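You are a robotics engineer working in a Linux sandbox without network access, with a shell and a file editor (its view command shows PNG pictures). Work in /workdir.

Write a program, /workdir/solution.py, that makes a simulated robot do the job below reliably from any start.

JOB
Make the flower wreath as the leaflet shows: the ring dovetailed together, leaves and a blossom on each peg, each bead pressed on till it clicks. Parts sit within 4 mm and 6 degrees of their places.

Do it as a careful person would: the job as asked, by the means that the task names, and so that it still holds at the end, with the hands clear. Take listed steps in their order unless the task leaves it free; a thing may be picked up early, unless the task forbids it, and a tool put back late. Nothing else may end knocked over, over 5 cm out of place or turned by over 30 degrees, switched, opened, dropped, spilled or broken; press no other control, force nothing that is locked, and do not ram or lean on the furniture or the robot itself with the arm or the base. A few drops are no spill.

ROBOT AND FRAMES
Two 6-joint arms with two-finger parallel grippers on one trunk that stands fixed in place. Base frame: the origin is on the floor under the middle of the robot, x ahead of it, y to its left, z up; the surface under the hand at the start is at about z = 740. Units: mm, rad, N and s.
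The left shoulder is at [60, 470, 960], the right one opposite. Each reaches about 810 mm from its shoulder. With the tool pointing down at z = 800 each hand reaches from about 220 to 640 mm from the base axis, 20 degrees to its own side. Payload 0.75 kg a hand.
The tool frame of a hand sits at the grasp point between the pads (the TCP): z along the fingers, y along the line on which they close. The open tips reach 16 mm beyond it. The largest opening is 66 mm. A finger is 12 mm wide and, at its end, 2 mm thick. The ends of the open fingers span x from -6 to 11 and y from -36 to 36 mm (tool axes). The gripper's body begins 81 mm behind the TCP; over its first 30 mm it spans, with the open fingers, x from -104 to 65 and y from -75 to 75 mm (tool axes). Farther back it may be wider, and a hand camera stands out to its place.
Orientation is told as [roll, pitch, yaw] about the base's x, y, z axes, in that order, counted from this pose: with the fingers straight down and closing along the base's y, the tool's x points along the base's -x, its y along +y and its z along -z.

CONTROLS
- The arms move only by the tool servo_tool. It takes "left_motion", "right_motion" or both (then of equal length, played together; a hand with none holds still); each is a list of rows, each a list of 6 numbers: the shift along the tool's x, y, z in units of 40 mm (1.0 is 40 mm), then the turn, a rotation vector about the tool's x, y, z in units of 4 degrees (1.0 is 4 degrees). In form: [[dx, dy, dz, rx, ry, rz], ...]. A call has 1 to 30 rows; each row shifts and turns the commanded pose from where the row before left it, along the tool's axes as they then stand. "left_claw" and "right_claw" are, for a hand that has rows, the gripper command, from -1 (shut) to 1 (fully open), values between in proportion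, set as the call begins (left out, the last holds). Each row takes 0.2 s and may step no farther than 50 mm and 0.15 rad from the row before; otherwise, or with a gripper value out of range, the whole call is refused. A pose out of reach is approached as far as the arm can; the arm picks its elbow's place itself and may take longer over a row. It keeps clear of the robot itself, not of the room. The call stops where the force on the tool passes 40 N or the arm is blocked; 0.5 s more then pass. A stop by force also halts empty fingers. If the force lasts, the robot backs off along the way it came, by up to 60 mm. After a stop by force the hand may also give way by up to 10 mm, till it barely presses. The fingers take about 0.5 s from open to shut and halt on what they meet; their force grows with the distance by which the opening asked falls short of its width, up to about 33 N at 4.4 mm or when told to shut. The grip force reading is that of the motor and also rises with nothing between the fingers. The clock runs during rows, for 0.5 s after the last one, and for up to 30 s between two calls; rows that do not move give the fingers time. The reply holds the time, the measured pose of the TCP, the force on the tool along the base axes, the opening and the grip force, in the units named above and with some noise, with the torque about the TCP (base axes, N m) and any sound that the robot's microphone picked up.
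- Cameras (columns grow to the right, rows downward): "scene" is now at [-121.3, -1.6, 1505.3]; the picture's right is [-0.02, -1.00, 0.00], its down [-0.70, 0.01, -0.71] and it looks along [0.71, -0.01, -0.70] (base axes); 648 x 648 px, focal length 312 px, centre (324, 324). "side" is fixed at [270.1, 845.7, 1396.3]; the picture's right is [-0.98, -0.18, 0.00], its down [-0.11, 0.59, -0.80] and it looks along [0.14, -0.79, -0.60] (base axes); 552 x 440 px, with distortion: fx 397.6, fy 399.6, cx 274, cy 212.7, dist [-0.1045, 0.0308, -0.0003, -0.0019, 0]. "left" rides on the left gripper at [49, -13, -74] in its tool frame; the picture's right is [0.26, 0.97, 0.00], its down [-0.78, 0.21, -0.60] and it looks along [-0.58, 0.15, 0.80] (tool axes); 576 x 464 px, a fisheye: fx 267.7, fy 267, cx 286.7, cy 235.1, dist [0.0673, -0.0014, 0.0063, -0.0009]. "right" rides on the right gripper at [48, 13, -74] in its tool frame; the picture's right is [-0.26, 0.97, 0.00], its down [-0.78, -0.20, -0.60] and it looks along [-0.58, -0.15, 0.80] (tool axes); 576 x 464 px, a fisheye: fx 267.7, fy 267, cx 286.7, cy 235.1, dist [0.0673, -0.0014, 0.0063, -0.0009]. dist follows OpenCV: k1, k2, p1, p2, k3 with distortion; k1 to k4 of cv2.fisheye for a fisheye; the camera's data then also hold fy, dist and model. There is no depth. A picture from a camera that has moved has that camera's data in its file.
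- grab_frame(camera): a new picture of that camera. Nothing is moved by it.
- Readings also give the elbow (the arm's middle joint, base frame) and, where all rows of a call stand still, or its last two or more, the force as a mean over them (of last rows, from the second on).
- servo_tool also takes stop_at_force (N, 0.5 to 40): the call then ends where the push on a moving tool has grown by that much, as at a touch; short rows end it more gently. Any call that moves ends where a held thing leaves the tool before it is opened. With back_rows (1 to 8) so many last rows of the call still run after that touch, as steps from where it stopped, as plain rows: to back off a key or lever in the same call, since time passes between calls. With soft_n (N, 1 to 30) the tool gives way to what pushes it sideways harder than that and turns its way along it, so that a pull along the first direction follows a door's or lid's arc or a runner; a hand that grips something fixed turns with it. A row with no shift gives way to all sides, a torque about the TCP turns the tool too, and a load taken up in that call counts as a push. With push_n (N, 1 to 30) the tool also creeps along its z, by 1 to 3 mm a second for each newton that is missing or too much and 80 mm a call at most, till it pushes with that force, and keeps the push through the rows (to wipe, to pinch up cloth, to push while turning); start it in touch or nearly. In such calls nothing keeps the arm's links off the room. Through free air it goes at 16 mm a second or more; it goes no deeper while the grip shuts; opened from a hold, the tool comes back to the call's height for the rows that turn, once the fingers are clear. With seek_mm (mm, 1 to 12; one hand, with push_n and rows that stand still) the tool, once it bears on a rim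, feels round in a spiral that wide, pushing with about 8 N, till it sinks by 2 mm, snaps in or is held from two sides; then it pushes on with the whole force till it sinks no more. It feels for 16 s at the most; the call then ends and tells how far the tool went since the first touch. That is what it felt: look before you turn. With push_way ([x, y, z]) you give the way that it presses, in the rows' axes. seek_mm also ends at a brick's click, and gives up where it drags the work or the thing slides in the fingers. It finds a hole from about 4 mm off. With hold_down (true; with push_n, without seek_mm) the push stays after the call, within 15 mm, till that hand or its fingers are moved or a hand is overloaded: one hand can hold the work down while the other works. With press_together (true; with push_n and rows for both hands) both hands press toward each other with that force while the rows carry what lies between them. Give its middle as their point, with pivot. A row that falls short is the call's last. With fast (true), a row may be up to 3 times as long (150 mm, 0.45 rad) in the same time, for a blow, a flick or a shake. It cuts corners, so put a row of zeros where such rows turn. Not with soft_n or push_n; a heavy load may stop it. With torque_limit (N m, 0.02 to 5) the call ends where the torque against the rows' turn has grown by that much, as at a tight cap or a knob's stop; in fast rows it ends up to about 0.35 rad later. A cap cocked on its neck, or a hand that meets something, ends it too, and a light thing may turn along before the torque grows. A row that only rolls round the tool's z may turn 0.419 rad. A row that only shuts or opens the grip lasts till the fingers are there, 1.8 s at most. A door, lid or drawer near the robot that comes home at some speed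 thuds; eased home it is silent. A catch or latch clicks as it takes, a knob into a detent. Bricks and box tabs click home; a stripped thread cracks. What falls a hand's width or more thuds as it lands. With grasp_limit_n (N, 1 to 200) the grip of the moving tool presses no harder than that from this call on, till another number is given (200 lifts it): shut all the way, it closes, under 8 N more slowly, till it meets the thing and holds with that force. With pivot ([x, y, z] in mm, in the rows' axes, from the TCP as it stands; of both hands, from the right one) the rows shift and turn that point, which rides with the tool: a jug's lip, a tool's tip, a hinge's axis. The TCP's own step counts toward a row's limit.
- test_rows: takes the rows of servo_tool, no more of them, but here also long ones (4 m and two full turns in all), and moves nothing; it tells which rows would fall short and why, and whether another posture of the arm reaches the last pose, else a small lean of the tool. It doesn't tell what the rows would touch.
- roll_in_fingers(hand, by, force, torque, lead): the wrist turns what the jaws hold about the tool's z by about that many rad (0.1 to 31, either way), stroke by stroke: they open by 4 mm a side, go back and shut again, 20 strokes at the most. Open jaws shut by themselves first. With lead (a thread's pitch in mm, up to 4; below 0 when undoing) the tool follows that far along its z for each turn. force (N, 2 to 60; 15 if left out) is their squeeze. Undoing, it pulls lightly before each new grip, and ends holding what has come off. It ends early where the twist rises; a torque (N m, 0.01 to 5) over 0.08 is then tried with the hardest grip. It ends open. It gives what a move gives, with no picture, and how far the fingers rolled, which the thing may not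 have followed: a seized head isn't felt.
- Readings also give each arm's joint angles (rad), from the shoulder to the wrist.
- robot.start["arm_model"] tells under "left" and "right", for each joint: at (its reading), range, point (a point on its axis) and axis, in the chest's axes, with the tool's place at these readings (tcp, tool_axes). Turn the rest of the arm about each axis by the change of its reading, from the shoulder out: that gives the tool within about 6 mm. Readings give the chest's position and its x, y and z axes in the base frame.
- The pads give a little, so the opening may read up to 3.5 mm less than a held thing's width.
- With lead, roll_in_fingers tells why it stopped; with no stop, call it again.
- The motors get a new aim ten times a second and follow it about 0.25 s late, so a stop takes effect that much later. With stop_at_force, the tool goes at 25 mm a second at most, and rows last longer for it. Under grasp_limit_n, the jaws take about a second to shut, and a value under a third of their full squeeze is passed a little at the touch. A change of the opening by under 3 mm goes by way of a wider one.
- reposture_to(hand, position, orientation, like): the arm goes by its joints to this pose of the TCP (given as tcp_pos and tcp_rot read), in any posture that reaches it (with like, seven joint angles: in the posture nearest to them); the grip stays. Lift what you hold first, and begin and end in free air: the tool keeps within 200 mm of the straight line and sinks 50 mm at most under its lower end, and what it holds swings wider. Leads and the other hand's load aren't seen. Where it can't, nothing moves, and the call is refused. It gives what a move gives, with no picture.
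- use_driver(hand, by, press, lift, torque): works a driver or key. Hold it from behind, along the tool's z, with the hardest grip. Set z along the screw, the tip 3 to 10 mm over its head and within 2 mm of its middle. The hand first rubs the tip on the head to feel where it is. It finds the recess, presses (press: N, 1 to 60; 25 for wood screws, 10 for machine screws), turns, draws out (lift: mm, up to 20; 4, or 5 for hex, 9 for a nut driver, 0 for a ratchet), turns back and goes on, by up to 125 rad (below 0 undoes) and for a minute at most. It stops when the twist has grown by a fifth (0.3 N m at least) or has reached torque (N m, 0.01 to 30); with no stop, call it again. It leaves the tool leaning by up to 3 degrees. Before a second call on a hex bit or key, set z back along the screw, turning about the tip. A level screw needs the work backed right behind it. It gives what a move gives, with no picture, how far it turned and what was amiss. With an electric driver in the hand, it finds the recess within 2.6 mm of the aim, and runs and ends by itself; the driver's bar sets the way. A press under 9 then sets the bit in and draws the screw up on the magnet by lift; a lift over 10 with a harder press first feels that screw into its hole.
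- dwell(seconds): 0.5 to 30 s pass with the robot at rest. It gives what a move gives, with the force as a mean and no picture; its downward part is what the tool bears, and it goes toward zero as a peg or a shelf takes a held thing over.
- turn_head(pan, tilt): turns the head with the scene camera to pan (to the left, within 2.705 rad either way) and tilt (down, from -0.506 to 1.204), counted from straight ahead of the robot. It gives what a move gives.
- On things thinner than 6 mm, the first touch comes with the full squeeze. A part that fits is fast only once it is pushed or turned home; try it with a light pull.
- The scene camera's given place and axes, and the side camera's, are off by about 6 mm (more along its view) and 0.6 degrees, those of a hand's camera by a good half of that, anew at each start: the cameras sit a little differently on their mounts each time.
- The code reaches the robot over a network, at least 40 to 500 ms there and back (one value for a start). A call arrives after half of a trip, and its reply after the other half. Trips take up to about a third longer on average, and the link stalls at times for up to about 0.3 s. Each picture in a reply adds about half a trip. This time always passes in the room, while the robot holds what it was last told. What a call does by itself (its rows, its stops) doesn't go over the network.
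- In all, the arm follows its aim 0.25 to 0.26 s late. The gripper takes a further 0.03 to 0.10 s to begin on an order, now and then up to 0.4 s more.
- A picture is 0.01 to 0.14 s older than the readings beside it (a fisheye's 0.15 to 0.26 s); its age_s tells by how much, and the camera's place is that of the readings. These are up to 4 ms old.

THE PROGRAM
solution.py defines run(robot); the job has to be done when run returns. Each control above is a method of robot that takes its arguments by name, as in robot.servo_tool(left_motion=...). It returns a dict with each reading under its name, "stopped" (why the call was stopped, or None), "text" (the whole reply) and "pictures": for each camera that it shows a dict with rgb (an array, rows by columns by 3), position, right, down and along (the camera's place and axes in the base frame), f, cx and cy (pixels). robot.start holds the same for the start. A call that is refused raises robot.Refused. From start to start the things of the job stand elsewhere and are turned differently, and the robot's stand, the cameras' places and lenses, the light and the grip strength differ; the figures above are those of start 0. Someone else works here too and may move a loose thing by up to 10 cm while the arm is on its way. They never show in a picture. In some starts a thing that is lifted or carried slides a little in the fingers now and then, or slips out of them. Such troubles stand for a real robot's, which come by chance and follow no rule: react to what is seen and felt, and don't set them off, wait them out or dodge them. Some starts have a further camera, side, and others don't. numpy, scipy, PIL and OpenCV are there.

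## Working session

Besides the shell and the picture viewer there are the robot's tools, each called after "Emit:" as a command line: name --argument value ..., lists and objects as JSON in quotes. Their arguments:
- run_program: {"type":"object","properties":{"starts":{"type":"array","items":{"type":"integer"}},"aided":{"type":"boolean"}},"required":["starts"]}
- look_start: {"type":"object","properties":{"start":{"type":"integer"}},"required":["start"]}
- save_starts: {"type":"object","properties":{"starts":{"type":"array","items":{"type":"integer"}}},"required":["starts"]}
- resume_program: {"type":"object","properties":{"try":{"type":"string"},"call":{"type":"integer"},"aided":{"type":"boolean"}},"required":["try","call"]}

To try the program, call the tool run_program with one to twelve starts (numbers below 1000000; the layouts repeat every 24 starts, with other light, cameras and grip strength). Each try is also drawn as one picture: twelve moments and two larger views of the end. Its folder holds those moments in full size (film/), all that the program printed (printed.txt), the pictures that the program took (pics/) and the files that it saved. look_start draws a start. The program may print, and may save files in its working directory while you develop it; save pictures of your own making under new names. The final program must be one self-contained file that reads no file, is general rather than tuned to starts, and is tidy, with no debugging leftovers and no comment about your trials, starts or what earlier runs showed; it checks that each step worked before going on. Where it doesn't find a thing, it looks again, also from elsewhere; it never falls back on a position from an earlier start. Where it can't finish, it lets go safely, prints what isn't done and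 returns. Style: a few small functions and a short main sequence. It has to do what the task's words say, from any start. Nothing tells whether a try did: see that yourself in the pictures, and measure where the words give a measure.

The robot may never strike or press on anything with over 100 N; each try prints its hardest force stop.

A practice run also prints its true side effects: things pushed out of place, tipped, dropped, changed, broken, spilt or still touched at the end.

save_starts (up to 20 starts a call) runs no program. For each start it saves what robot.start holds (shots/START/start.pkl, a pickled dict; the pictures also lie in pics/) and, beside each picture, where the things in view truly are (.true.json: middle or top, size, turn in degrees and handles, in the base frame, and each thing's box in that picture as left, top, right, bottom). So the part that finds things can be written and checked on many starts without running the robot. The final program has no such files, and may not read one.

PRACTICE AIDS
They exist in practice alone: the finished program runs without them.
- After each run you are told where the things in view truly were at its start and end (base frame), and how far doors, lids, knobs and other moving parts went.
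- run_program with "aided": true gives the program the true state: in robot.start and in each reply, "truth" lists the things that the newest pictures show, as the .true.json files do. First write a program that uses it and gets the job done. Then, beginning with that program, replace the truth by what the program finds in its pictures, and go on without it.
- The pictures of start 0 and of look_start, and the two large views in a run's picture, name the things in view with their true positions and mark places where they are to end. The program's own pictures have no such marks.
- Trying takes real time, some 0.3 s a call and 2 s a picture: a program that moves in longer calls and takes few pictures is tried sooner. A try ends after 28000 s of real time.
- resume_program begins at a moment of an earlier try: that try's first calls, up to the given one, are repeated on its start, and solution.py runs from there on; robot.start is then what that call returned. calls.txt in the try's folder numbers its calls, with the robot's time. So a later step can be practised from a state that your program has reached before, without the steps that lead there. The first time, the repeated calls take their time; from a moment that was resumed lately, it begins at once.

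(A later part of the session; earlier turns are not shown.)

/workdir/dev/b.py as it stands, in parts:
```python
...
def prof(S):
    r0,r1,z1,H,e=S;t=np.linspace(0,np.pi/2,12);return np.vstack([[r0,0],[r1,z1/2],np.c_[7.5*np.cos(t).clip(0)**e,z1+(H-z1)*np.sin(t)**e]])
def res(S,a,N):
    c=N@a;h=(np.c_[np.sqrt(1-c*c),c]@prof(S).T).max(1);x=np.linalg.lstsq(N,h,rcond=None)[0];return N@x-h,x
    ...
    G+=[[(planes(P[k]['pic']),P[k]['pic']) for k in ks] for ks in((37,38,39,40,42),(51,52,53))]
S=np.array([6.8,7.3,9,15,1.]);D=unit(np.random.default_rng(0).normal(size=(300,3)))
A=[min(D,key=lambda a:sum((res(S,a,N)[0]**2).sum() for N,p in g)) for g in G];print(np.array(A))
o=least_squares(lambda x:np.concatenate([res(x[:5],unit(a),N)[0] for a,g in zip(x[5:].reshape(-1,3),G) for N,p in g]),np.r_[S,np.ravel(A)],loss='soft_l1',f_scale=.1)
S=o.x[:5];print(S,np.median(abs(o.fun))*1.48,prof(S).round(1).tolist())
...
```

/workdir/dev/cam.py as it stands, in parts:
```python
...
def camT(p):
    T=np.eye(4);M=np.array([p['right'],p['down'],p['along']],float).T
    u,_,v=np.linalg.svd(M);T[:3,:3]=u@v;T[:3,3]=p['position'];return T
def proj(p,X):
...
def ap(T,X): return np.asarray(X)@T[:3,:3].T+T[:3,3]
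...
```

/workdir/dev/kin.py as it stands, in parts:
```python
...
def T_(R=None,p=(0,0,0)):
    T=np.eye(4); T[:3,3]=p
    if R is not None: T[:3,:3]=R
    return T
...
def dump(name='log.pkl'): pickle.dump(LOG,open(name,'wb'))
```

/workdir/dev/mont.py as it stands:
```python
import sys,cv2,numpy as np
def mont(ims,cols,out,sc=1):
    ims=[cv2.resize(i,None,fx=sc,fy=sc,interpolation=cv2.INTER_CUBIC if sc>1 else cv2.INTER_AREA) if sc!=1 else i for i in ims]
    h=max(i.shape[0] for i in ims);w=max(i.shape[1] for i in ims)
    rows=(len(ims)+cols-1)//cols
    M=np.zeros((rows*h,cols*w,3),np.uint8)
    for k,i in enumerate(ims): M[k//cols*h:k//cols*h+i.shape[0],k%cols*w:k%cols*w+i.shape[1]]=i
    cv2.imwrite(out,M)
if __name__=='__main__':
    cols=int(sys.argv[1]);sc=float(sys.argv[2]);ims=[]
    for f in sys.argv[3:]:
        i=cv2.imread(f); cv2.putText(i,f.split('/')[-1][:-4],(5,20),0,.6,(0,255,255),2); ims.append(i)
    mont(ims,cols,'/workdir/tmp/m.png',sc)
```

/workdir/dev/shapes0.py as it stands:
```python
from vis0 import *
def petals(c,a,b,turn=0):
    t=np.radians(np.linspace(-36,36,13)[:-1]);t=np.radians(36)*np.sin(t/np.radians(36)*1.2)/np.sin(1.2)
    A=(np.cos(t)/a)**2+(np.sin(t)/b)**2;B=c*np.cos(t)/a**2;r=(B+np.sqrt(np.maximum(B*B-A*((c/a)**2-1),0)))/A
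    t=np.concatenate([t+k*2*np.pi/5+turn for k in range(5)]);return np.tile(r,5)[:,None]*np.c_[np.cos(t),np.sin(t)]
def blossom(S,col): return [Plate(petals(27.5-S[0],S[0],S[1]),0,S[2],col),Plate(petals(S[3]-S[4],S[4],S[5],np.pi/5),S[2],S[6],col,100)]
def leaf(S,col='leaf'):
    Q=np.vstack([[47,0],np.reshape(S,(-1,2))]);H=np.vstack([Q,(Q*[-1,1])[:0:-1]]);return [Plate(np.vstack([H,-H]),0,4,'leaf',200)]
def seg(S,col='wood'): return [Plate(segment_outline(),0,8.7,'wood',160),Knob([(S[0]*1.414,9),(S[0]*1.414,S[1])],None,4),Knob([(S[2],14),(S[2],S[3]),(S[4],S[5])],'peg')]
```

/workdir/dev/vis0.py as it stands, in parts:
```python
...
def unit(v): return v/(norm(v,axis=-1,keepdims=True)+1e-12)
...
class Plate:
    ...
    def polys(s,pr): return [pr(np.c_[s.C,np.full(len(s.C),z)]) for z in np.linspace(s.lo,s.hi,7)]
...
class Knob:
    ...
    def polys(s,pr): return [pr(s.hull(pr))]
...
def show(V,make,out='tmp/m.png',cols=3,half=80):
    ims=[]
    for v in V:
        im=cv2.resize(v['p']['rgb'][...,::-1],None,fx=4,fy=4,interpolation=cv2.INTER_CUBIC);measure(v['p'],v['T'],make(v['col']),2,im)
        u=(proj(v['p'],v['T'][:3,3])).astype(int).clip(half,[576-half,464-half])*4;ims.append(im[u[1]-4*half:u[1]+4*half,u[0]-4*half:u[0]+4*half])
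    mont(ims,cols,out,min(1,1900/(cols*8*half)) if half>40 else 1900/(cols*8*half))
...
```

```bash
cd /workdir; python3 - <<'E'
s=open('dev/b.py').read()
s=s.replace("print(np.array(A))","A[1::2]=[[0,0,1]]*3").replace("S=np.array([6.8,7.3,9,15,1.])","S=np.array([6.8,7.3,8,13.5,1.])")
s+='''
ims=[]
for a,g in list(zip(unit(o.x[5:].reshape(-1,3)),G))[2:4]:
    for N,p in g[:3]:
        r,x=res(S,a,N);R=Rot.align_vectors([a],[[0,0,1]])[0].as_matrix();T=inv(camT(p))@T_(R,p['position']-x);pr=lambda X:proj(p,ap(T,X))
        im=cv2.resize(p['rgb'][...,::-1],None,fx=4,fy=4,interpolation=cv2.INTER_CUBIC)
        for k in(Knob(prof(S),0),Knob([(4,0)],0),Knob([(3,1)],0),Knob([(S[0],0)],0)): cv2.polylines(im,[(k.polys(pr)[0]*4+2).astype(np.int32)],True,(255,0,0))
        u=(pr([0,0,7])*4).astype(int).clip(140,9999);ims.append(im[u[1]-140:u[1]+140,u[0]-140:u[0]+140]);print(r.std().round(2),res(S,-a,N)[0].std().round(2))
mont(ims,6,'tmp/m.png')
'''
open('dev/b.py','w').write(s)
E
python3 dev/b.py
```

```text
[ 6.71  7.29  4.34 12.33  0.46] 0.1308880834764385 [[6.7, 0.0], [7.3, 2.2], [7.5, 4.3], [7.5, 7.6], [7.4, 8.8], [7.2, 9.7], [6.9, 10.4], [6.6, 10.9], [6.2, 11.4], [5.7, 11.7], [5.0, 12.0], [4.2, 12.2], [3.1, 12.3], [0.0, 12.3]]
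[-0.23 -0.55 -0.8 ] scale 1.0440262813579684 [574.13 397.09 762.4 ]
[0.05 0.06 1.  ] scale 1.0380312694058402 [352.83  17.71 751.49]
[0.24 0.53 0.81] scale 1.1780640334021952 [571.45 389.96 760.34]
[-0.03  0.07  1.  ] scale 1.149472020894381 [353.2   21.48 757.87]
[-0.23 -0.55 -0.8 ] scale 1.0795581424017695 [573.73 397.57 765.47]
[0.03 0.07 1.  ] scale 1.1020115740011311 [354.25  32.87 754.62]
0.13 0.14
0.22 0.24
0.08 0.1
0.05 0.05
0.26 0.31
0.27 0.25
```

View /workdir/tmp/m.png

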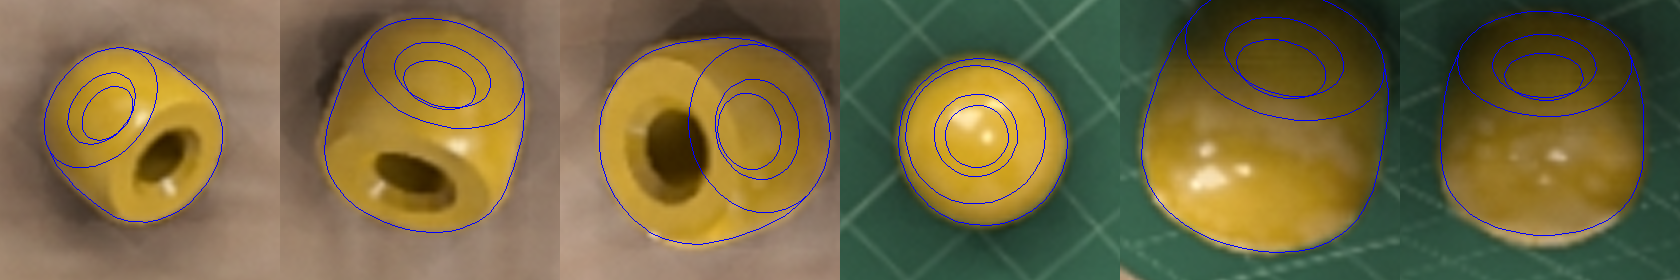

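```bash
cd /workdir; rm tmp/m.png; sed -i 's/A\[1::2\]=\[\[0,0,1\]\]\*3/A=[[-.24,-.55,-.8],[0,0,1]]*3/' dev/b.py; python3 dev/b.py
```

```text
[ 6.87  7.26  4.79 12.68  0.58] 0.12374748703237577 [[6.9, 0.0], [7.3, 2.4], [7.5, 4.8], [7.5, 7.3], [7.3, 8.6], [7.1, 9.5], [6.8, 10.3], [6.4, 11.0], [5.9, 11.5], [5.3, 11.9], [4.5, 12.3], [3.6, 12.5], [2.4, 12.6], [0.0, 12.7]]
[-0.23 -0.55 -0.8 ] scale 1.0444948436991854 [574.08 396.95 762.45]
[0.04 0.05 1.  ] scale 1.0419946538498375 [352.84  17.73 751.91]
[-0.24 -0.55 -0.8 ] scale 1.1801266473691832 [573.8  395.75 769.34]
[-0.05  0.07  1.  ] scale 1.152007965903822 [353.29  21.46 758.16]
[-0.23 -0.55 -0.8 ] scale 1.0802561587709754 [573.65 397.45 765.5 ]
[0.05 0.07 1.  ] scale 1.104435479224997 [354.14  32.86 754.9 ]
0.13 0.16
0.23 0.25
0.1 0.1
0.05 0.06
0.26 0.31
0.31 0.24
```

View /workdir/tmp/m.png

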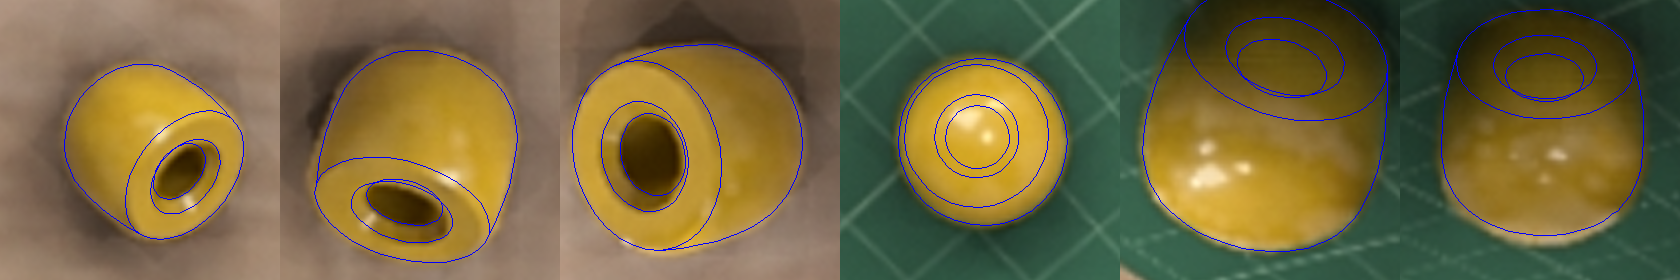

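```bash
cd /workdir; rm -f tmp/m.png; cp dev/b.py dev/fitbead.py
cat > src/a_geometry.py <<'E'
"""Makes the flower wreath.

The head camera finds the parts. The hand cameras then follow their edges, and one Kalman
filter keeps the poses of all parts together with the errors of the arms' readings.
Lengths are in mm and angles in rad; a pose is a 4 x 4 matrix.
"""
import itertools

import cv2
import numpy as np
from numpy import pi, radians
from numpy.linalg import inv, norm, solve

UP = np.array([0.0, 0.0, 1.0])


# ---------------------------------------------------------------------------- geometry

def pose(at=(0, 0, 0), turn=(0, 0, 0)):
    """The pose with this position and rotation vector."""
    T = np.eye(4)
    T[:3, :3] = cv2.Rodrigues(np.array(turn, float))[0]
    T[:3, 3] = at
    return T


def about(axis, angle):
    """A turn about the axis "x", "y" or "z"."""
    return pose(turn=np.eye(3)["xyz".index(axis)] * angle)


def stepped(T, step):
    """T after a shift and a turn along its own axes."""
    return T @ pose(step[:3], step[3:])


def step_to(A, B):
    """The step that leads from A to B."""
    D = inv(A) @ B
    return np.r_[D[:3, 3], cv2.Rodrigues(D[:3, :3])[0].ravel()]


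def raised(T, height):
    return pose((0, 0, height)) @ T


def apply(T, points):
    return np.asarray(points) @ T[:3, :3].T + T[:3, 3]


def adjoint(T):
    """Turns a small step in T's own frame into the same step in the frame that T is given in."""
    R = T[:3, :3]
    return np.block([[R, np.cross(T[:3, 3], R.T).T], [np.zeros((3, 3)), R]])


def unit(v):
    return v / (norm(v, axis=-1, keepdims=True) + 1e-12)


def polar(radius, angle):
    return np.stack([radius * np.cos(angle), radius * np.sin(angle)], -1)


def at_height(points, z):
    return np.concatenate([points, np.full(np.shape(points)[:-1] + (1,), z)], -1)


def yaw_of(T):
    return np.arctan2(T[1, 0], T[0, 0])


def tilt_of(T):
    return np.arccos(np.clip(T[2, 2], -1, 1))


def along_loop(corners, count):
    """Evenly spaced places on a closed polygon: the corner before each, and the share of that side."""
    run = np.r_[0, np.cumsum(norm(np.roll(corners, -1, 0) - corners, axis=1))]
    places = np.interp((np.arange(count) + 0.5) / count * run[-1], run, np.arange(len(run)))
    return places.astype(int), (places % 1)[:, None]


def sample(image, pixels, outside=0):
    """The image's values at these (column, row) places, given as a list or as a grid."""
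    grid = np.asarray(pixels, np.float32)
    values = cv2.remap(image, grid if grid.ndim == 3 else grid[None], None, cv2.INTER_LINEAR,
                       borderValue=outside)
    return values if grid.ndim == 3 else values[0]


def spread(xy, z, tilt, yaw):
    """The covariance of a pose from its deviations in mm and degrees."""
    return np.diag(np.r_[xy, xy, z, radians([tilt, tilt, yaw])] ** 2)
E
cat > src/b_parts.py <<'E'
# ------------------------------------------------------------------ shapes of the parts

class Plate:
    """A flat outline (counter-clockwise) between two heights. With no hue it only hides others."""

    def __init__(self, outline, low, high, hue=None):
        self.outline, self.low, self.high, self.hue = np.array(outline, float), low, high, hue
        sides = np.roll(self.outline, -1, 0) - self.outline
        corner, share = along_loop(self.outline, int(min(norm(sides, axis=1).sum() / 1.7, 400)))
        self.rim = self.outline[corner] + sides[corner] * share
        self.ways = at_height(unit(sides[corner]), 0)
        self.cell = max(0.25, np.ptp(self.outline) / 600)
        self.origin = self.outline.min(0) - 12
        filled = np.zeros(((np.ptp(self.outline, axis=0) + 24) / self.cell).astype(int)[::-1], np.uint8)
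        cv2.fillPoly(filled, [np.int32((self.outline - self.origin) / self.cell * 16)], 1, shift=4)
        self.field = self.cell * (cv2.distanceTransform(1 - filled, cv2.DIST_L2, 5)
                                  - cv2.distanceTransform(filled, cv2.DIST_L2, 5))

    def beside(self, points):
        """How far the points lie outside the outline (12 mm at most)."""
        return np.minimum(sample(self.field, (points[..., :2] - self.origin) / self.cell, 12), 12)

    def distance(self, points):
        """How far the points lie outside the solid."""
        return np.maximum(self.beside(points), np.maximum(points[..., 2] - self.high, self.low - points[..., 2]))

    def crossings(self, points, eye):
        """For the sight lines to the points: how far they miss the solid before the points, and at all."""
        way = unit(eye - points)
        run = (np.linspace(self.low, self.high, 5)[:, None] - points[:, 2]) / (way[:, 2] + 1e-9)
        miss = self.beside(points + run[..., None] * way)
        return np.where(run > 1.2, miss, 12).min(0), miss.min(0)

    def edges(self, pixels, eye):
        """Edge points, their normals in the picture, which are creases, and the side's width in pixels."""
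        count = len(self.rim)
        points = np.vstack([at_height(self.rim, self.high), at_height(self.rim, self.low)])
        ways = np.tile(self.ways, (2, 1))
        places = pixels(points)
        normals = unit(pixels(points + 0.1 * ways) - places)[:, ::-1] * (-1, 1)
        facing = (eye - points)[:, 0] * ways[:, 1] > (eye - points)[:, 1] * ways[:, 0]
        side = facing * np.tile(abs(((places[:count] - places[count:]) * normals[:count]).sum(1)), 2)
        upper = np.arange(2 * count) < count
        keep = upper | (side > 3.5)
        return points[keep], normals[keep], (upper & (side > 1.5))[keep], side[keep]


class Lump(Plate):
    """The convex hull of some points."""

    def __init__(self, points, hue):
        self.points = np.array(points, float)
        hull = cv2.convexHull(np.float32(self.points[:, :2]))[:, 0]
        super().__init__(hull, self.points[:, 2].min(), self.points[:, 2].max(), hue)

    def edges(self, pixels, eye, count=48):
        places = pixels(self.points)
        hull = cv2.convexHull(np.float32(places), returnPoints=False)[:, 0]
        corner, share = along_loop(places[hull], count)
        a, b = hull[corner], hull[(corner + 1) % len(hull)]
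        normals = unit(places[b] - places[a])[:, ::-1] * (1, -1)
        return self.points[a] * (1 - share) + self.points[b] * share, normals, np.zeros(count, bool), np.zeros(count)


def lathe(profile, hue):
    return Lump(np.vstack([at_height(polar(r, np.arange(32) * pi / 16), z) for r, z in profile]), hue)


def oblong(x, y):
    return np.array([(x, y), (-x, y), (-x, -y), (x, -y)]) / 2


def disc(radius, at=(0, 0)):
    return polar(radius, np.arange(16) * pi / 8) + at


def segment_outline():
    """A sixth of the ring about its peg, x outward: the socket lies at +y, the tab at -y."""
    def end(sign, corners):
        return apply(about("z", sign * pi / 6), at_height(np.array(corners) + (RING, 0), 0))[:, :2]
    socket = end(1, [(6.6, -0.3), (10.1, -12.6), (-10.1, -12.6), (-6.6, -0.3)])
    tab = end(-1, [(-5.9, 0.3), (-9.5, -12), (9.5, -12), (5.9, 0.3)])
    outer, inner = (polar(r, np.linspace(-1, 1, 21) * (pi / 6 - 0.3 / r)) for r in (RING + 21, RING - 21))
    return np.vstack([outer, socket, inner[::-1], tab]) - (RING, 0)


def leaf_outline():
    quarter = np.array([(47, 0), (42.9, 3.6), (38, 6.7), (33.1, 8.4), (29.1, 8.8), (31.8, 12.2), (33.8, 16.6),
                        (35.2, 21.2), (30, 22.1), (24.8, 22.3), (19.5, 20.7), (14.7, 16.8), (10.3, 10.2)])
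    half = np.vstack([quarter, (quarter * (-1, 1))[:0:-1]])
    return np.vstack([half, -half])


def petal_outline(tip, long, wide, turn):
    """Five ellipses with these half axes, reaching out to the radius tip."""
    angle = radians(np.linspace(-36, 36, 15)[:-1])
    middle = tip - long
    a, b = (np.cos(angle) / long) ** 2 + (np.sin(angle) / wide) ** 2, middle * np.cos(angle) / long ** 2
    radius = (b + np.sqrt(b * b - a * ((middle / long) ** 2 - 1))) / a
    return np.vstack([polar(radius, angle + turn + k * 2 * pi / 5) for k in range(5)])


RING = 95
TABLE = 740
BLOSSOM_ORDER = ("blue", "purple", "pink", "purple", "blue")
BOARD = Plate(segment_outline(), 0, 8.7, "wood")
RIBBON = [(27, -37), (27, -14), (38, -10), (38, 10), (27, 14), (27, 37), (-8, 39), (-25, 26), (-25, -26), (-8, -39)]
BEAD = lathe([(7.3, 0), (7.75, 2.6), (8, 5.1), (8, 7.8), (7.6, 10.1), (6.8, 11.7), (5.6, 12.8), (3.8, 13.5),
              (0.5, 13.9)], "yellow")
SHAPES = {
    "mat": [Plate(oblong(330, 260), 2.5, 3, "mat")],
    "tray": [Plate(oblong(336, 296), 9.9, 10, "felt"), Plate(oblong(340, 300), 0, 9.5)],
    "bow": [BOARD, Plate(RIBBON, 9, 26)],
    "segment": [BOARD, lathe([(2.9, 14), (2.9, 28.1), (1.8, 30)], "peg"), Plate(oblong(8, 8), 9, 14)],
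    "leaf": [Plate(leaf_outline(), 0, 4, "green")],
    "bead": [BEAD],
    **{hue: [Plate(petal_outline(27.5, 13.38, 10.72, 0), 0, 2.9, hue),
             Plate(petal_outline(18.79, 8.94, 7.16, pi / 5), 2.9, 5.8, hue)] for hue in set(BLOSSOM_ORDER)},
}
SYMMETRY = {"leaf": 2, "blue": 5, "purple": 5, "pink": 5}

# One finger, from the middle of its tip's inner edge: x toward the camera, y outward, z ahead.
TIP = np.array([(4.95, 0, 0), (-4.95, 0, 0), (4.95, 1.63, 0), (-10.35, 1.5, -15.55), (8.03, 8.67, -15.55),
                (-8.35, 4.67, -15.55)])
FINGER = np.array([(5, 0, 0), (-5, 0, 0), (5, 1.7, 0), (-5, 1.7, 0), (16, 5, -55), (16, 27, -55), (-29, 7, -72),
                   (-29, 30, -72), (16, 7, -75), (16, 30, -75)])
KNUCKLE = np.array([(x, y, z) for x, z in ((17, -55), (23, -61), (25, -68), (21, -75), (-20, -100))
                    for y in (6, 28)])
E
cat > src/c_vision.py <<'E'
# ----------------------------------------------------------------------------- pictures

# Colours as (log red/green, log green/blue), counted from the grey of the trays' felt.
HUES = {"wood": (0.21, 0.38), "peg": (0.32, 0.46), "green": (-0.45, 0.59), "mat": (-0.45, 0.24),
        "blue": (-0.30, -0.16), "purple": (0.36, -0.39), "pink": (0.42, -0.12), "navy": (0, -0.8),
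        "yellow": (0.13, 0.72)}


def chroma(rgb):
    levels = np.log(rgb + 4.0)
    return levels[..., :2] - levels[..., 1:]


def camera_pose(picture):
    """The camera's pose as the robot reads it."""
    u, _, v = np.linalg.svd(np.array([picture["right"], picture["down"], picture["along"]], float).T)
    T = pose(picture["position"])
    T[:3, :3] = u @ v
    return T


class View:
    """A picture with its lens, the pose it was taken from, its colour cast and its blind parts."""

    def __init__(self, picture, T, cast):
        self.rgb, self.T, self.cast = np.float32(picture["rgb"]), T, cast
        self.focal = np.array([picture["f"], picture.get("fy", picture["f"])])
        self.centre = np.array([picture["cx"], picture["cy"]])
        self.fisheye = picture.get("model") == "fisheye"
        self.bend = np.r_[1, picture.get("dist", [])[:4 if self.fisheye else 2]][::-1]
        self.blind = cv2.dilate(np.uint8(cv2.blur(self.rgb.max(2), (5, 5)) < 5), np.ones((15, 15)))

    def pixels(self, points, T=None):
        """Where points show, given in the frame T or else in the base frame."""
        seen = apply(inv(self.T) if T is None else inv(self.T) @ T, points)
        off = np.hypot(seen[..., 0], seen[..., 1]) + 1e-9
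        angle = np.arctan2(off, seen[..., 2])
        angle = angle if self.fisheye else np.tan(np.minimum(angle, 1.4))
        radius = angle * np.polyval(self.bend, np.minimum(angle, 1.5) ** 2)
        return seen[..., :2] * (radius / off)[..., None] * self.focal + self.centre

    def rays(self, pixels):
        """The sight lines through these pixels, along the base axes."""
        flat = (pixels - self.centre) / self.focal
        angle = radius = norm(flat, axis=-1, keepdims=True)
        for _ in range(10):
            angle = radius / np.polyval(self.bend, angle ** 2)
        angle = angle if self.fisheye else np.arctan(angle)
        return np.concatenate([unit(flat) * np.sin(angle), np.cos(angle)], -1) @ self.T[:3, :3].T

    def shows(self, pixels):
        return sample(self.blind, pixels, 1) == 0

    def likeness(self, rgb, hue):
        """How well colours match a hue, from 0 to 1."""
        if hue == "black":
            return np.clip(1.2 - rgb.mean(-1) / 130, 0, 1)
        colour = chroma(rgb) - self.cast
        if hue == "felt":
            return np.clip(1.25 - norm(colour, axis=-1) / 0.25, 0, 1)
        a, b = np.array(HUES[hue]) / np.dot(HUES[hue], HUES[hue])
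        along, across = colour @ (a, b), abs(colour @ (-b, a))
        return np.clip(np.minimum(along - 1.5 * across, 9 if hue == "yellow" else 5 - 2 * along), 0, 1)


def find_edges(view, solid, T, others, reach):
    """Seeks the solid's edges up to reach pixels from where they should show.

    others are (solid, pose) pairs that may hide it. Gives for each edge point that should show:
    the point, its normal, the pixel found, its weight (0 if none) and whether it must be found.
    """
    eye = view.T[:3, 3]
    points, normals, faint, side = solid.edges(lambda p: view.pixels(p, T), apply(inv(T), eye))
    places = view.pixels(points, T)
    visible = view.shows(places + 3 * normals) & view.shows(places - 3 * normals)
    if type(solid) is Plate:
        visible &= solid.crossings(points, apply(inv(T), eye))[0] > -0.4
    for other, where in others:
        before, anywhere = other.crossings(apply(inv(where) @ T, points), apply(inv(where), eye))
        visible &= before > 0.8
        if other.hue == solid.hue or {other.hue, solid.hue} == {"wood", "peg"}:
            faint |= anywhere < 1.5
    points, normals, faint, side, places = (a[visible] for a in (points, normals, faint, side, places))
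    if not len(points):
        return points, normals, places, side, faint
    run = np.arange(-reach - 2, reach + 2.1, 0.5)
    rgb = sample(view.rgb, places[:, None] + normals[:, None] * run[:, None])
    match, run = view.likeness(rgb, solid.hue), run[4:-4]
    change = rgb[:, 2:-6] - rgb[:, 6:-2]
    contrast = norm(change, axis=-1)
    right_way = np.where(faint[:, None], (change.sum(-1) > 0) | (solid.hue == "peg"),
                         np.clip(5 * (match[:, :-8] - match[:, 8:]), 0, 1))
    near = abs(run) <= np.where((side > 3.5) & (reach < 6), side / 2, reach)[:, None]
    score = contrast * np.clip(2 * match[:, :-8] - 0.5, 0, 1) * right_way * near
    rows, peak = np.arange(len(points)), score.argmax(1)
    for _ in range(3):
        peak = peak.clip(1, len(run) - 2)
        a, b, c = (contrast[rows, peak + k] for k in (-1, 0, 1))
        offset = run[peak] + 0.25 * (c - a) / np.maximum(2 * b - a - c, abs(c - a) + 1e-6)
        peak += np.argmax([a, b, c], 0) - 1
    found = (score.max(1) > 8) & (b >= a) & (b >= c)
    weight = found * np.where(faint, 0.05 if solid.hue == "peg" else 0.3, 1) / (1 + (side * (side <= 3.5)) ** 2)
    return points, normals, places + normals * offset[:, None], weight, ~faint


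class Fit:
    """The pose near T in which the solids best match the picture's edges.

    prior is T's covariance and guess a better pose to begin with. share is the part of the
    outline that was found again; (weight, pull) is the measurement in information form.
    """

    def __init__(self, view, solids, T, prior, others=(), guess=None):
        self.step = np.zeros(6) if guess is None else step_to(T, guess)
        scale = view.focal[0] / norm(T[:3, 3] - view.T[:3, 3])
        doubt = 3 * scale * np.sqrt(prior[0, 0] + prior[1, 1] + prior[5, 5] * abs(solids[0].outline).max() ** 2 / 2)
        first = np.clip(doubt, 3, max(3, min(16, 8 * scale))) if guess is None else max(3, min(7, 3 * scale))
        for reach in [r for r in (16, 11, 7, 5, 3) if r <= first] + [2]:
            now = stepped(T, self.step)
            edges = [find_edges(view, s, now, [(o, now) for o in solids if o is not s] + list(others), reach)
                     for s in solids if s.hue]
            points, normals, found, trust, needed = (np.concatenate(column) for column in zip(*edges))
            self.count, self.share = int(needed.sum()), 0.0
            if (trust > 0).sum() < 8:
                return
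            for _ in range(3):
                miss = self.improve(view, T, prior, points, normals, found, trust, reach)
        self.T = stepped(T, self.step)
        hit = (trust > 0) & (abs(miss) < 1.1)
        self.hits, self.share = int(hit.sum()), (hit & needed).sum() / max(self.count, 1)

    def improve(self, view, T, prior, points, normals, found, trust, reach):
        """One robust Gauss-Newton step. Gives each edge's miss in pixels."""
        nudges = np.vstack([np.zeros(3), 0.01 * np.eye(3)])[:, None]
        misses = ((view.pixels(points + nudges, stepped(T, self.step)) - found) * normals).sum(-1)
        miss, slope = misses[0], (misses[1:] - misses[0]).T / 0.01
        J = np.c_[slope, np.cross(points, slope)]
        trust = trust / (1 + (4 * miss / reach) ** 2)
        trust = trust / ((0.15 * reach) ** 2 * max(1, trust.sum() / 25))
        self.weight = (J.T * trust) @ J
        self.pull = self.weight @ self.step - J.T @ (trust * miss)
        self.step = solve(self.weight + inv(prior), self.pull)
        return miss


def search(view, kind, low, high, z, cell, count):
    """The count best places for a part that lies flat at height z, between the corners low and high.

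    Gives (score, pose) pairs, best first; a clear match scores about 1.
    """
    solid = SHAPES[kind][0]
    half = int((norm(solid.outline, axis=1).max() + 8) / cell)
    axes = [np.arange(a - half * cell, b + (half + 1) * cell, cell) for a, b in zip(low, high)]
    pixels = view.pixels(at_height(np.stack(np.meshgrid(*axes), -1), z + solid.high * (0.5 if kind == "bead" else 1)))
    rgb, shown = sample(view.rgb, pixels), view.shows(pixels)
    match = view.likeness(rgb, solid.hue)
    if solid.hue in ("wood", "yellow"):
        match = np.clip((match - 0.45) / 0.45, 0, 1)
    if kind in ("bow", "segment"):
        match = match + view.likeness(rgb, "navy") * (2 if kind == "bow" else -1)
    match = np.float32(np.where(shown, match, 0.3))
    if kind in ("mat", "tray"):
        yaws = radians(np.arange(-10, 11, 2.5))
    else:
        yaws = [0] if kind == "bead" else np.arange(0, 2 * pi / SYMMETRY.get(kind, 1), radians(7.5))
    best, turn = -np.inf, 0.0
    for yaw in yaws:
        stamp = np.zeros((2 * half + 1,) * 2, np.float32)
        outline = apply(about("z", yaw), at_height(solid.outline, 0))[:, :2]
        cv2.fillPoly(stamp, [np.int32((outline / cell + half) * 16)], 1, shift=4)
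        stamp -= cv2.GaussianBlur(stamp, (0, 0), 6 / cell) * (1 - (0 if kind in ("mat", "tray") else 0.3) * stamp)
        score = cv2.matchTemplate(match, stamp / stamp[stamp > 0].sum(), cv2.TM_CCORR)
        best, turn = np.maximum(best, score), np.where(score > best, yaw, turn)
    places = []
    for _ in range(count):
        _, score, _, (column, row) = cv2.minMaxLoc(best)
        places.append((score, pose((axes[0][column + half], axes[1][row + half], z), UP * turn[row, column])))
        cv2.circle(best, (column, row), int(0.8 * np.ptp(solid.outline, axis=0).min() / cell), -9, -1)
    return places
E
cat > dev/build.py <<'E'
import glob,sys
s='\n\n'.join(open(f).read() for f in sorted(glob.glob('/workdir/src/*.py')))
open('/workdir/dev/sol.py','w').write(s)
if len(sys.argv)>1:
    for f in sys.argv[1:]:
        if f!='final': s+='\n\n'+open('/workdir/dev/'+f).read()
    open('/workdir/solution.py','w').write(s)
E
python3 dev/build.py; cat shots/0/pics/*scene.true.json | head -c 900; ls shots/0 shots/0/pics
cat > solution.py <<'E'
import pickle
def run(robot):
    out=[robot.start]
    for h,y in(('left',560),('right',-600)):
        out.append(robot.reposture_to(hand=h,position=[330,y,1000],orientation=[0,0,0]))
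        out.append(robot.dwell(seconds=.5))
        out.append(robot.grab_frame(camera=h))
    for pan,tilt in((0,.9),(0,.45)):
        robot.turn_head(pan=pan,tilt=tilt);out.append(robot.grab_frame(camera='scene'))
    pickle.dump(out,open('log.pkl','wb'))
E
```

```text
{"time_s": 0.0, "things": [{"name": "bow segment", "centre": [606.0, -138.0, 756.0], "size": [120.0, 70.0, 26.0], "yaw": -94.0, "tilt": 0, "foot_top_z": [743.0, 769.0], "box": [344, 324, 380, 339]}, {"name": "ring segment", "centre": [329.0, -119.0, 758.0], "size": [120.0, 52.0, 30.0], "yaw": -81.0, "tilt": 0, "foot_top_z": [743.0, 773.0], "box": [344, 394, 388, 415]}, {"name": "leaf spray", "centre": [618.0, -307.0, 762.0], "size": [94.0, 44.0, 4.0], "yaw": -90.0, "tilt": 0, "foot_top_z": [760.0, 764.0], "box": [398, 320, 412, 330]}, {"name": "felt blossom", "centre": [549.0, -501.0, 763.0], "size": [53.0, 52.0, 6.0], "yaw": -67.0, "tilt": 0, "foot_top_z": [760.0, 766.0], "box": [468, 333, 487, 346]}, {"name": "ring segment", "centre": [393.0, 422.0, 755.0], "size": [120.0, 52.0, 30.0], "yaw": 101.0, "tilt": 0, "foot_top_z": [740.0, 770.0], "box": [153, 378, 197, 398]}, {"name": "leaf sshots/0:
pics
start.pkl

shots/0/pics:
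000_left.json
000_left.png
000_left.true.json
000_right.json
000_right.png
000_right.true.json
000_scene.json
000_scene.png
000_scene.true.json
000_side.json
000_side.png
000_side.true.json
```

```bash
cd /workdir && ls -la . src dev runs && wc -l src/*.py && cat solution.py
```

```text
.:
total 48
drwxr-xr-x  9 agent agent 4096 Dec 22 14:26 .
drwxr-xr-x 22 root  root  4096 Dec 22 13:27 ..
drwxr-xr-x  2 agent agent 4096 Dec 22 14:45 dev
drwxr-xr-x  2 agent agent 4096 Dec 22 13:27 pics
drwxr-xr-x 18 agent agent 4096 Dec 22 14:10 runs
drwxr-xr-x 26 agent agent 4096 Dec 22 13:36 shots
-rw-r--r--  1 agent agent  444 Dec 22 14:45 solution.py
drwxr-xr-x  2 agent agent 4096 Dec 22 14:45 src
drwxr-xr-x  3 agent agent 4096 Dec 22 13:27 start0
drwxr-xr-x  2 agent agent 4096 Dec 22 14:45 tmp

dev:
total 92
drwxr-xr-x 2 agent agent  4096 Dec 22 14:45 .
drwxr-xr-x 9 agent agent  4096 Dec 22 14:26 ..
-rw-r--r-- 1 agent agent  1745 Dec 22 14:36 a.py
-rw-r--r-- 1 agent agent  2606 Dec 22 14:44 b.py
-rw-r--r-- 1 agent agent  1588 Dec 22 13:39 base0.py
-rw-r--r-- 1 agent agent  1764 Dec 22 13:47 beads.json
-rw-r--r-- 1 agent agent   292 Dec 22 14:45 build.py
-rw-r--r-- 1 agent agent  1555 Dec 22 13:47 cam.py
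-rw-r--r-- 1 agent agent  2606 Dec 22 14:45 fitbead.py
-rw-r--r-- 1 agent agent  2988 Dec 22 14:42 fitfinger.py
-rw-r--r-- 1 agent agent  6010 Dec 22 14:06 fitseg.py
-rw-r--r-- 1 agent agent  2929 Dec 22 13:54 kin.py
-rw-r--r-- 1 agent agent   698 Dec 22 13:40 mont.py
-rw-r--r-- 1 agent agent   835 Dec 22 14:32 shapes0.py
-rw-r--r-- 1 agent agent 18980 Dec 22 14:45 sol.py
-rw-r--r-- 1 agent agent  8701 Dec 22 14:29 vis0.py

runs:
total 72
drwxr-xr-x 18 agent agent 4096 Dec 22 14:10 .
drwxr-xr-x  9 agent agent 4096 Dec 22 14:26 ..
drwxr-xr-x  4 agent agent 4096 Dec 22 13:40 003_start0
drwxr-xr-x  4 agent agent 4096 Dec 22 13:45 004_start0
drwxr-xr-x  4 agent agent 4096 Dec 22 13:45 004_start1
drwxr-xr-x  4 agent agent 4096 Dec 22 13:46 004_start2
drwxr-xr-x  4 agent agent 4096 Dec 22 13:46 004_start3
drwxr-xr-x  4 agent agent 4096 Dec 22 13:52 005_start0
drwxr-xr-x  4 agent agent 4096 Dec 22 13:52 005_start24
drwxr-xr-x  4 agent agent 4096 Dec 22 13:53 005_start48
drwxr-xr-x  4 agent agent 4096 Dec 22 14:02 006_start0
drwxr-xr-x  4 agent agent 4096 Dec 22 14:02 006_start24
drwxr-xr-x  4 agent agent 4096 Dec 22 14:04 006_start48
drwxr-xr-x  4 agent agent 4096 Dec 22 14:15 007_start14
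drwxr-xr-x  4 agent agent 4096 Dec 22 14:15 007_start18
drwxr-xr-x  4 agent agent 4096 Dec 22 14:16 007_start28
drwxr-xr-x  4 agent agent 4096 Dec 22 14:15 007_start4
drwxr-xr-x  4 agent agent 4096 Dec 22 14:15 007_start7

src:
total 32
drwxr-xr-x 2 agent agent 4096 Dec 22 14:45 .
drwxr-xr-x 9 agent agent 4096 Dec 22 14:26 ..
-rw-r--r-- 1 agent agent 2775 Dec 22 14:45 a_geometry.py
-rw-r--r-- 1 agent agent 6678 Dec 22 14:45 b_parts.py
-rw-r--r-- 1 agent agent 9523 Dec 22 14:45 c_vision.py
   94 src/a_geometry.py
  128 src/b_parts.py
  179 src/c_vision.py
  401 total
import pickle
def run(robot):
    out=[robot.start]
    for h,y in(('left',560),('right',-600)):
        out.append(robot.reposture_to(hand=h,position=[330,y,1000],orientation=[0,0,0]))
        out.append(robot.dwell(seconds=.5))
        out.append(robot.grab_frame(camera=h))
    for pan,tilt in((0,.9),(0,.45)):
        robot.turn_head(pan=pan,tilt=tilt);out.append(robot.grab_frame(camera='scene'))
    pickle.dump(out,open('log.pkl','wb'))
```

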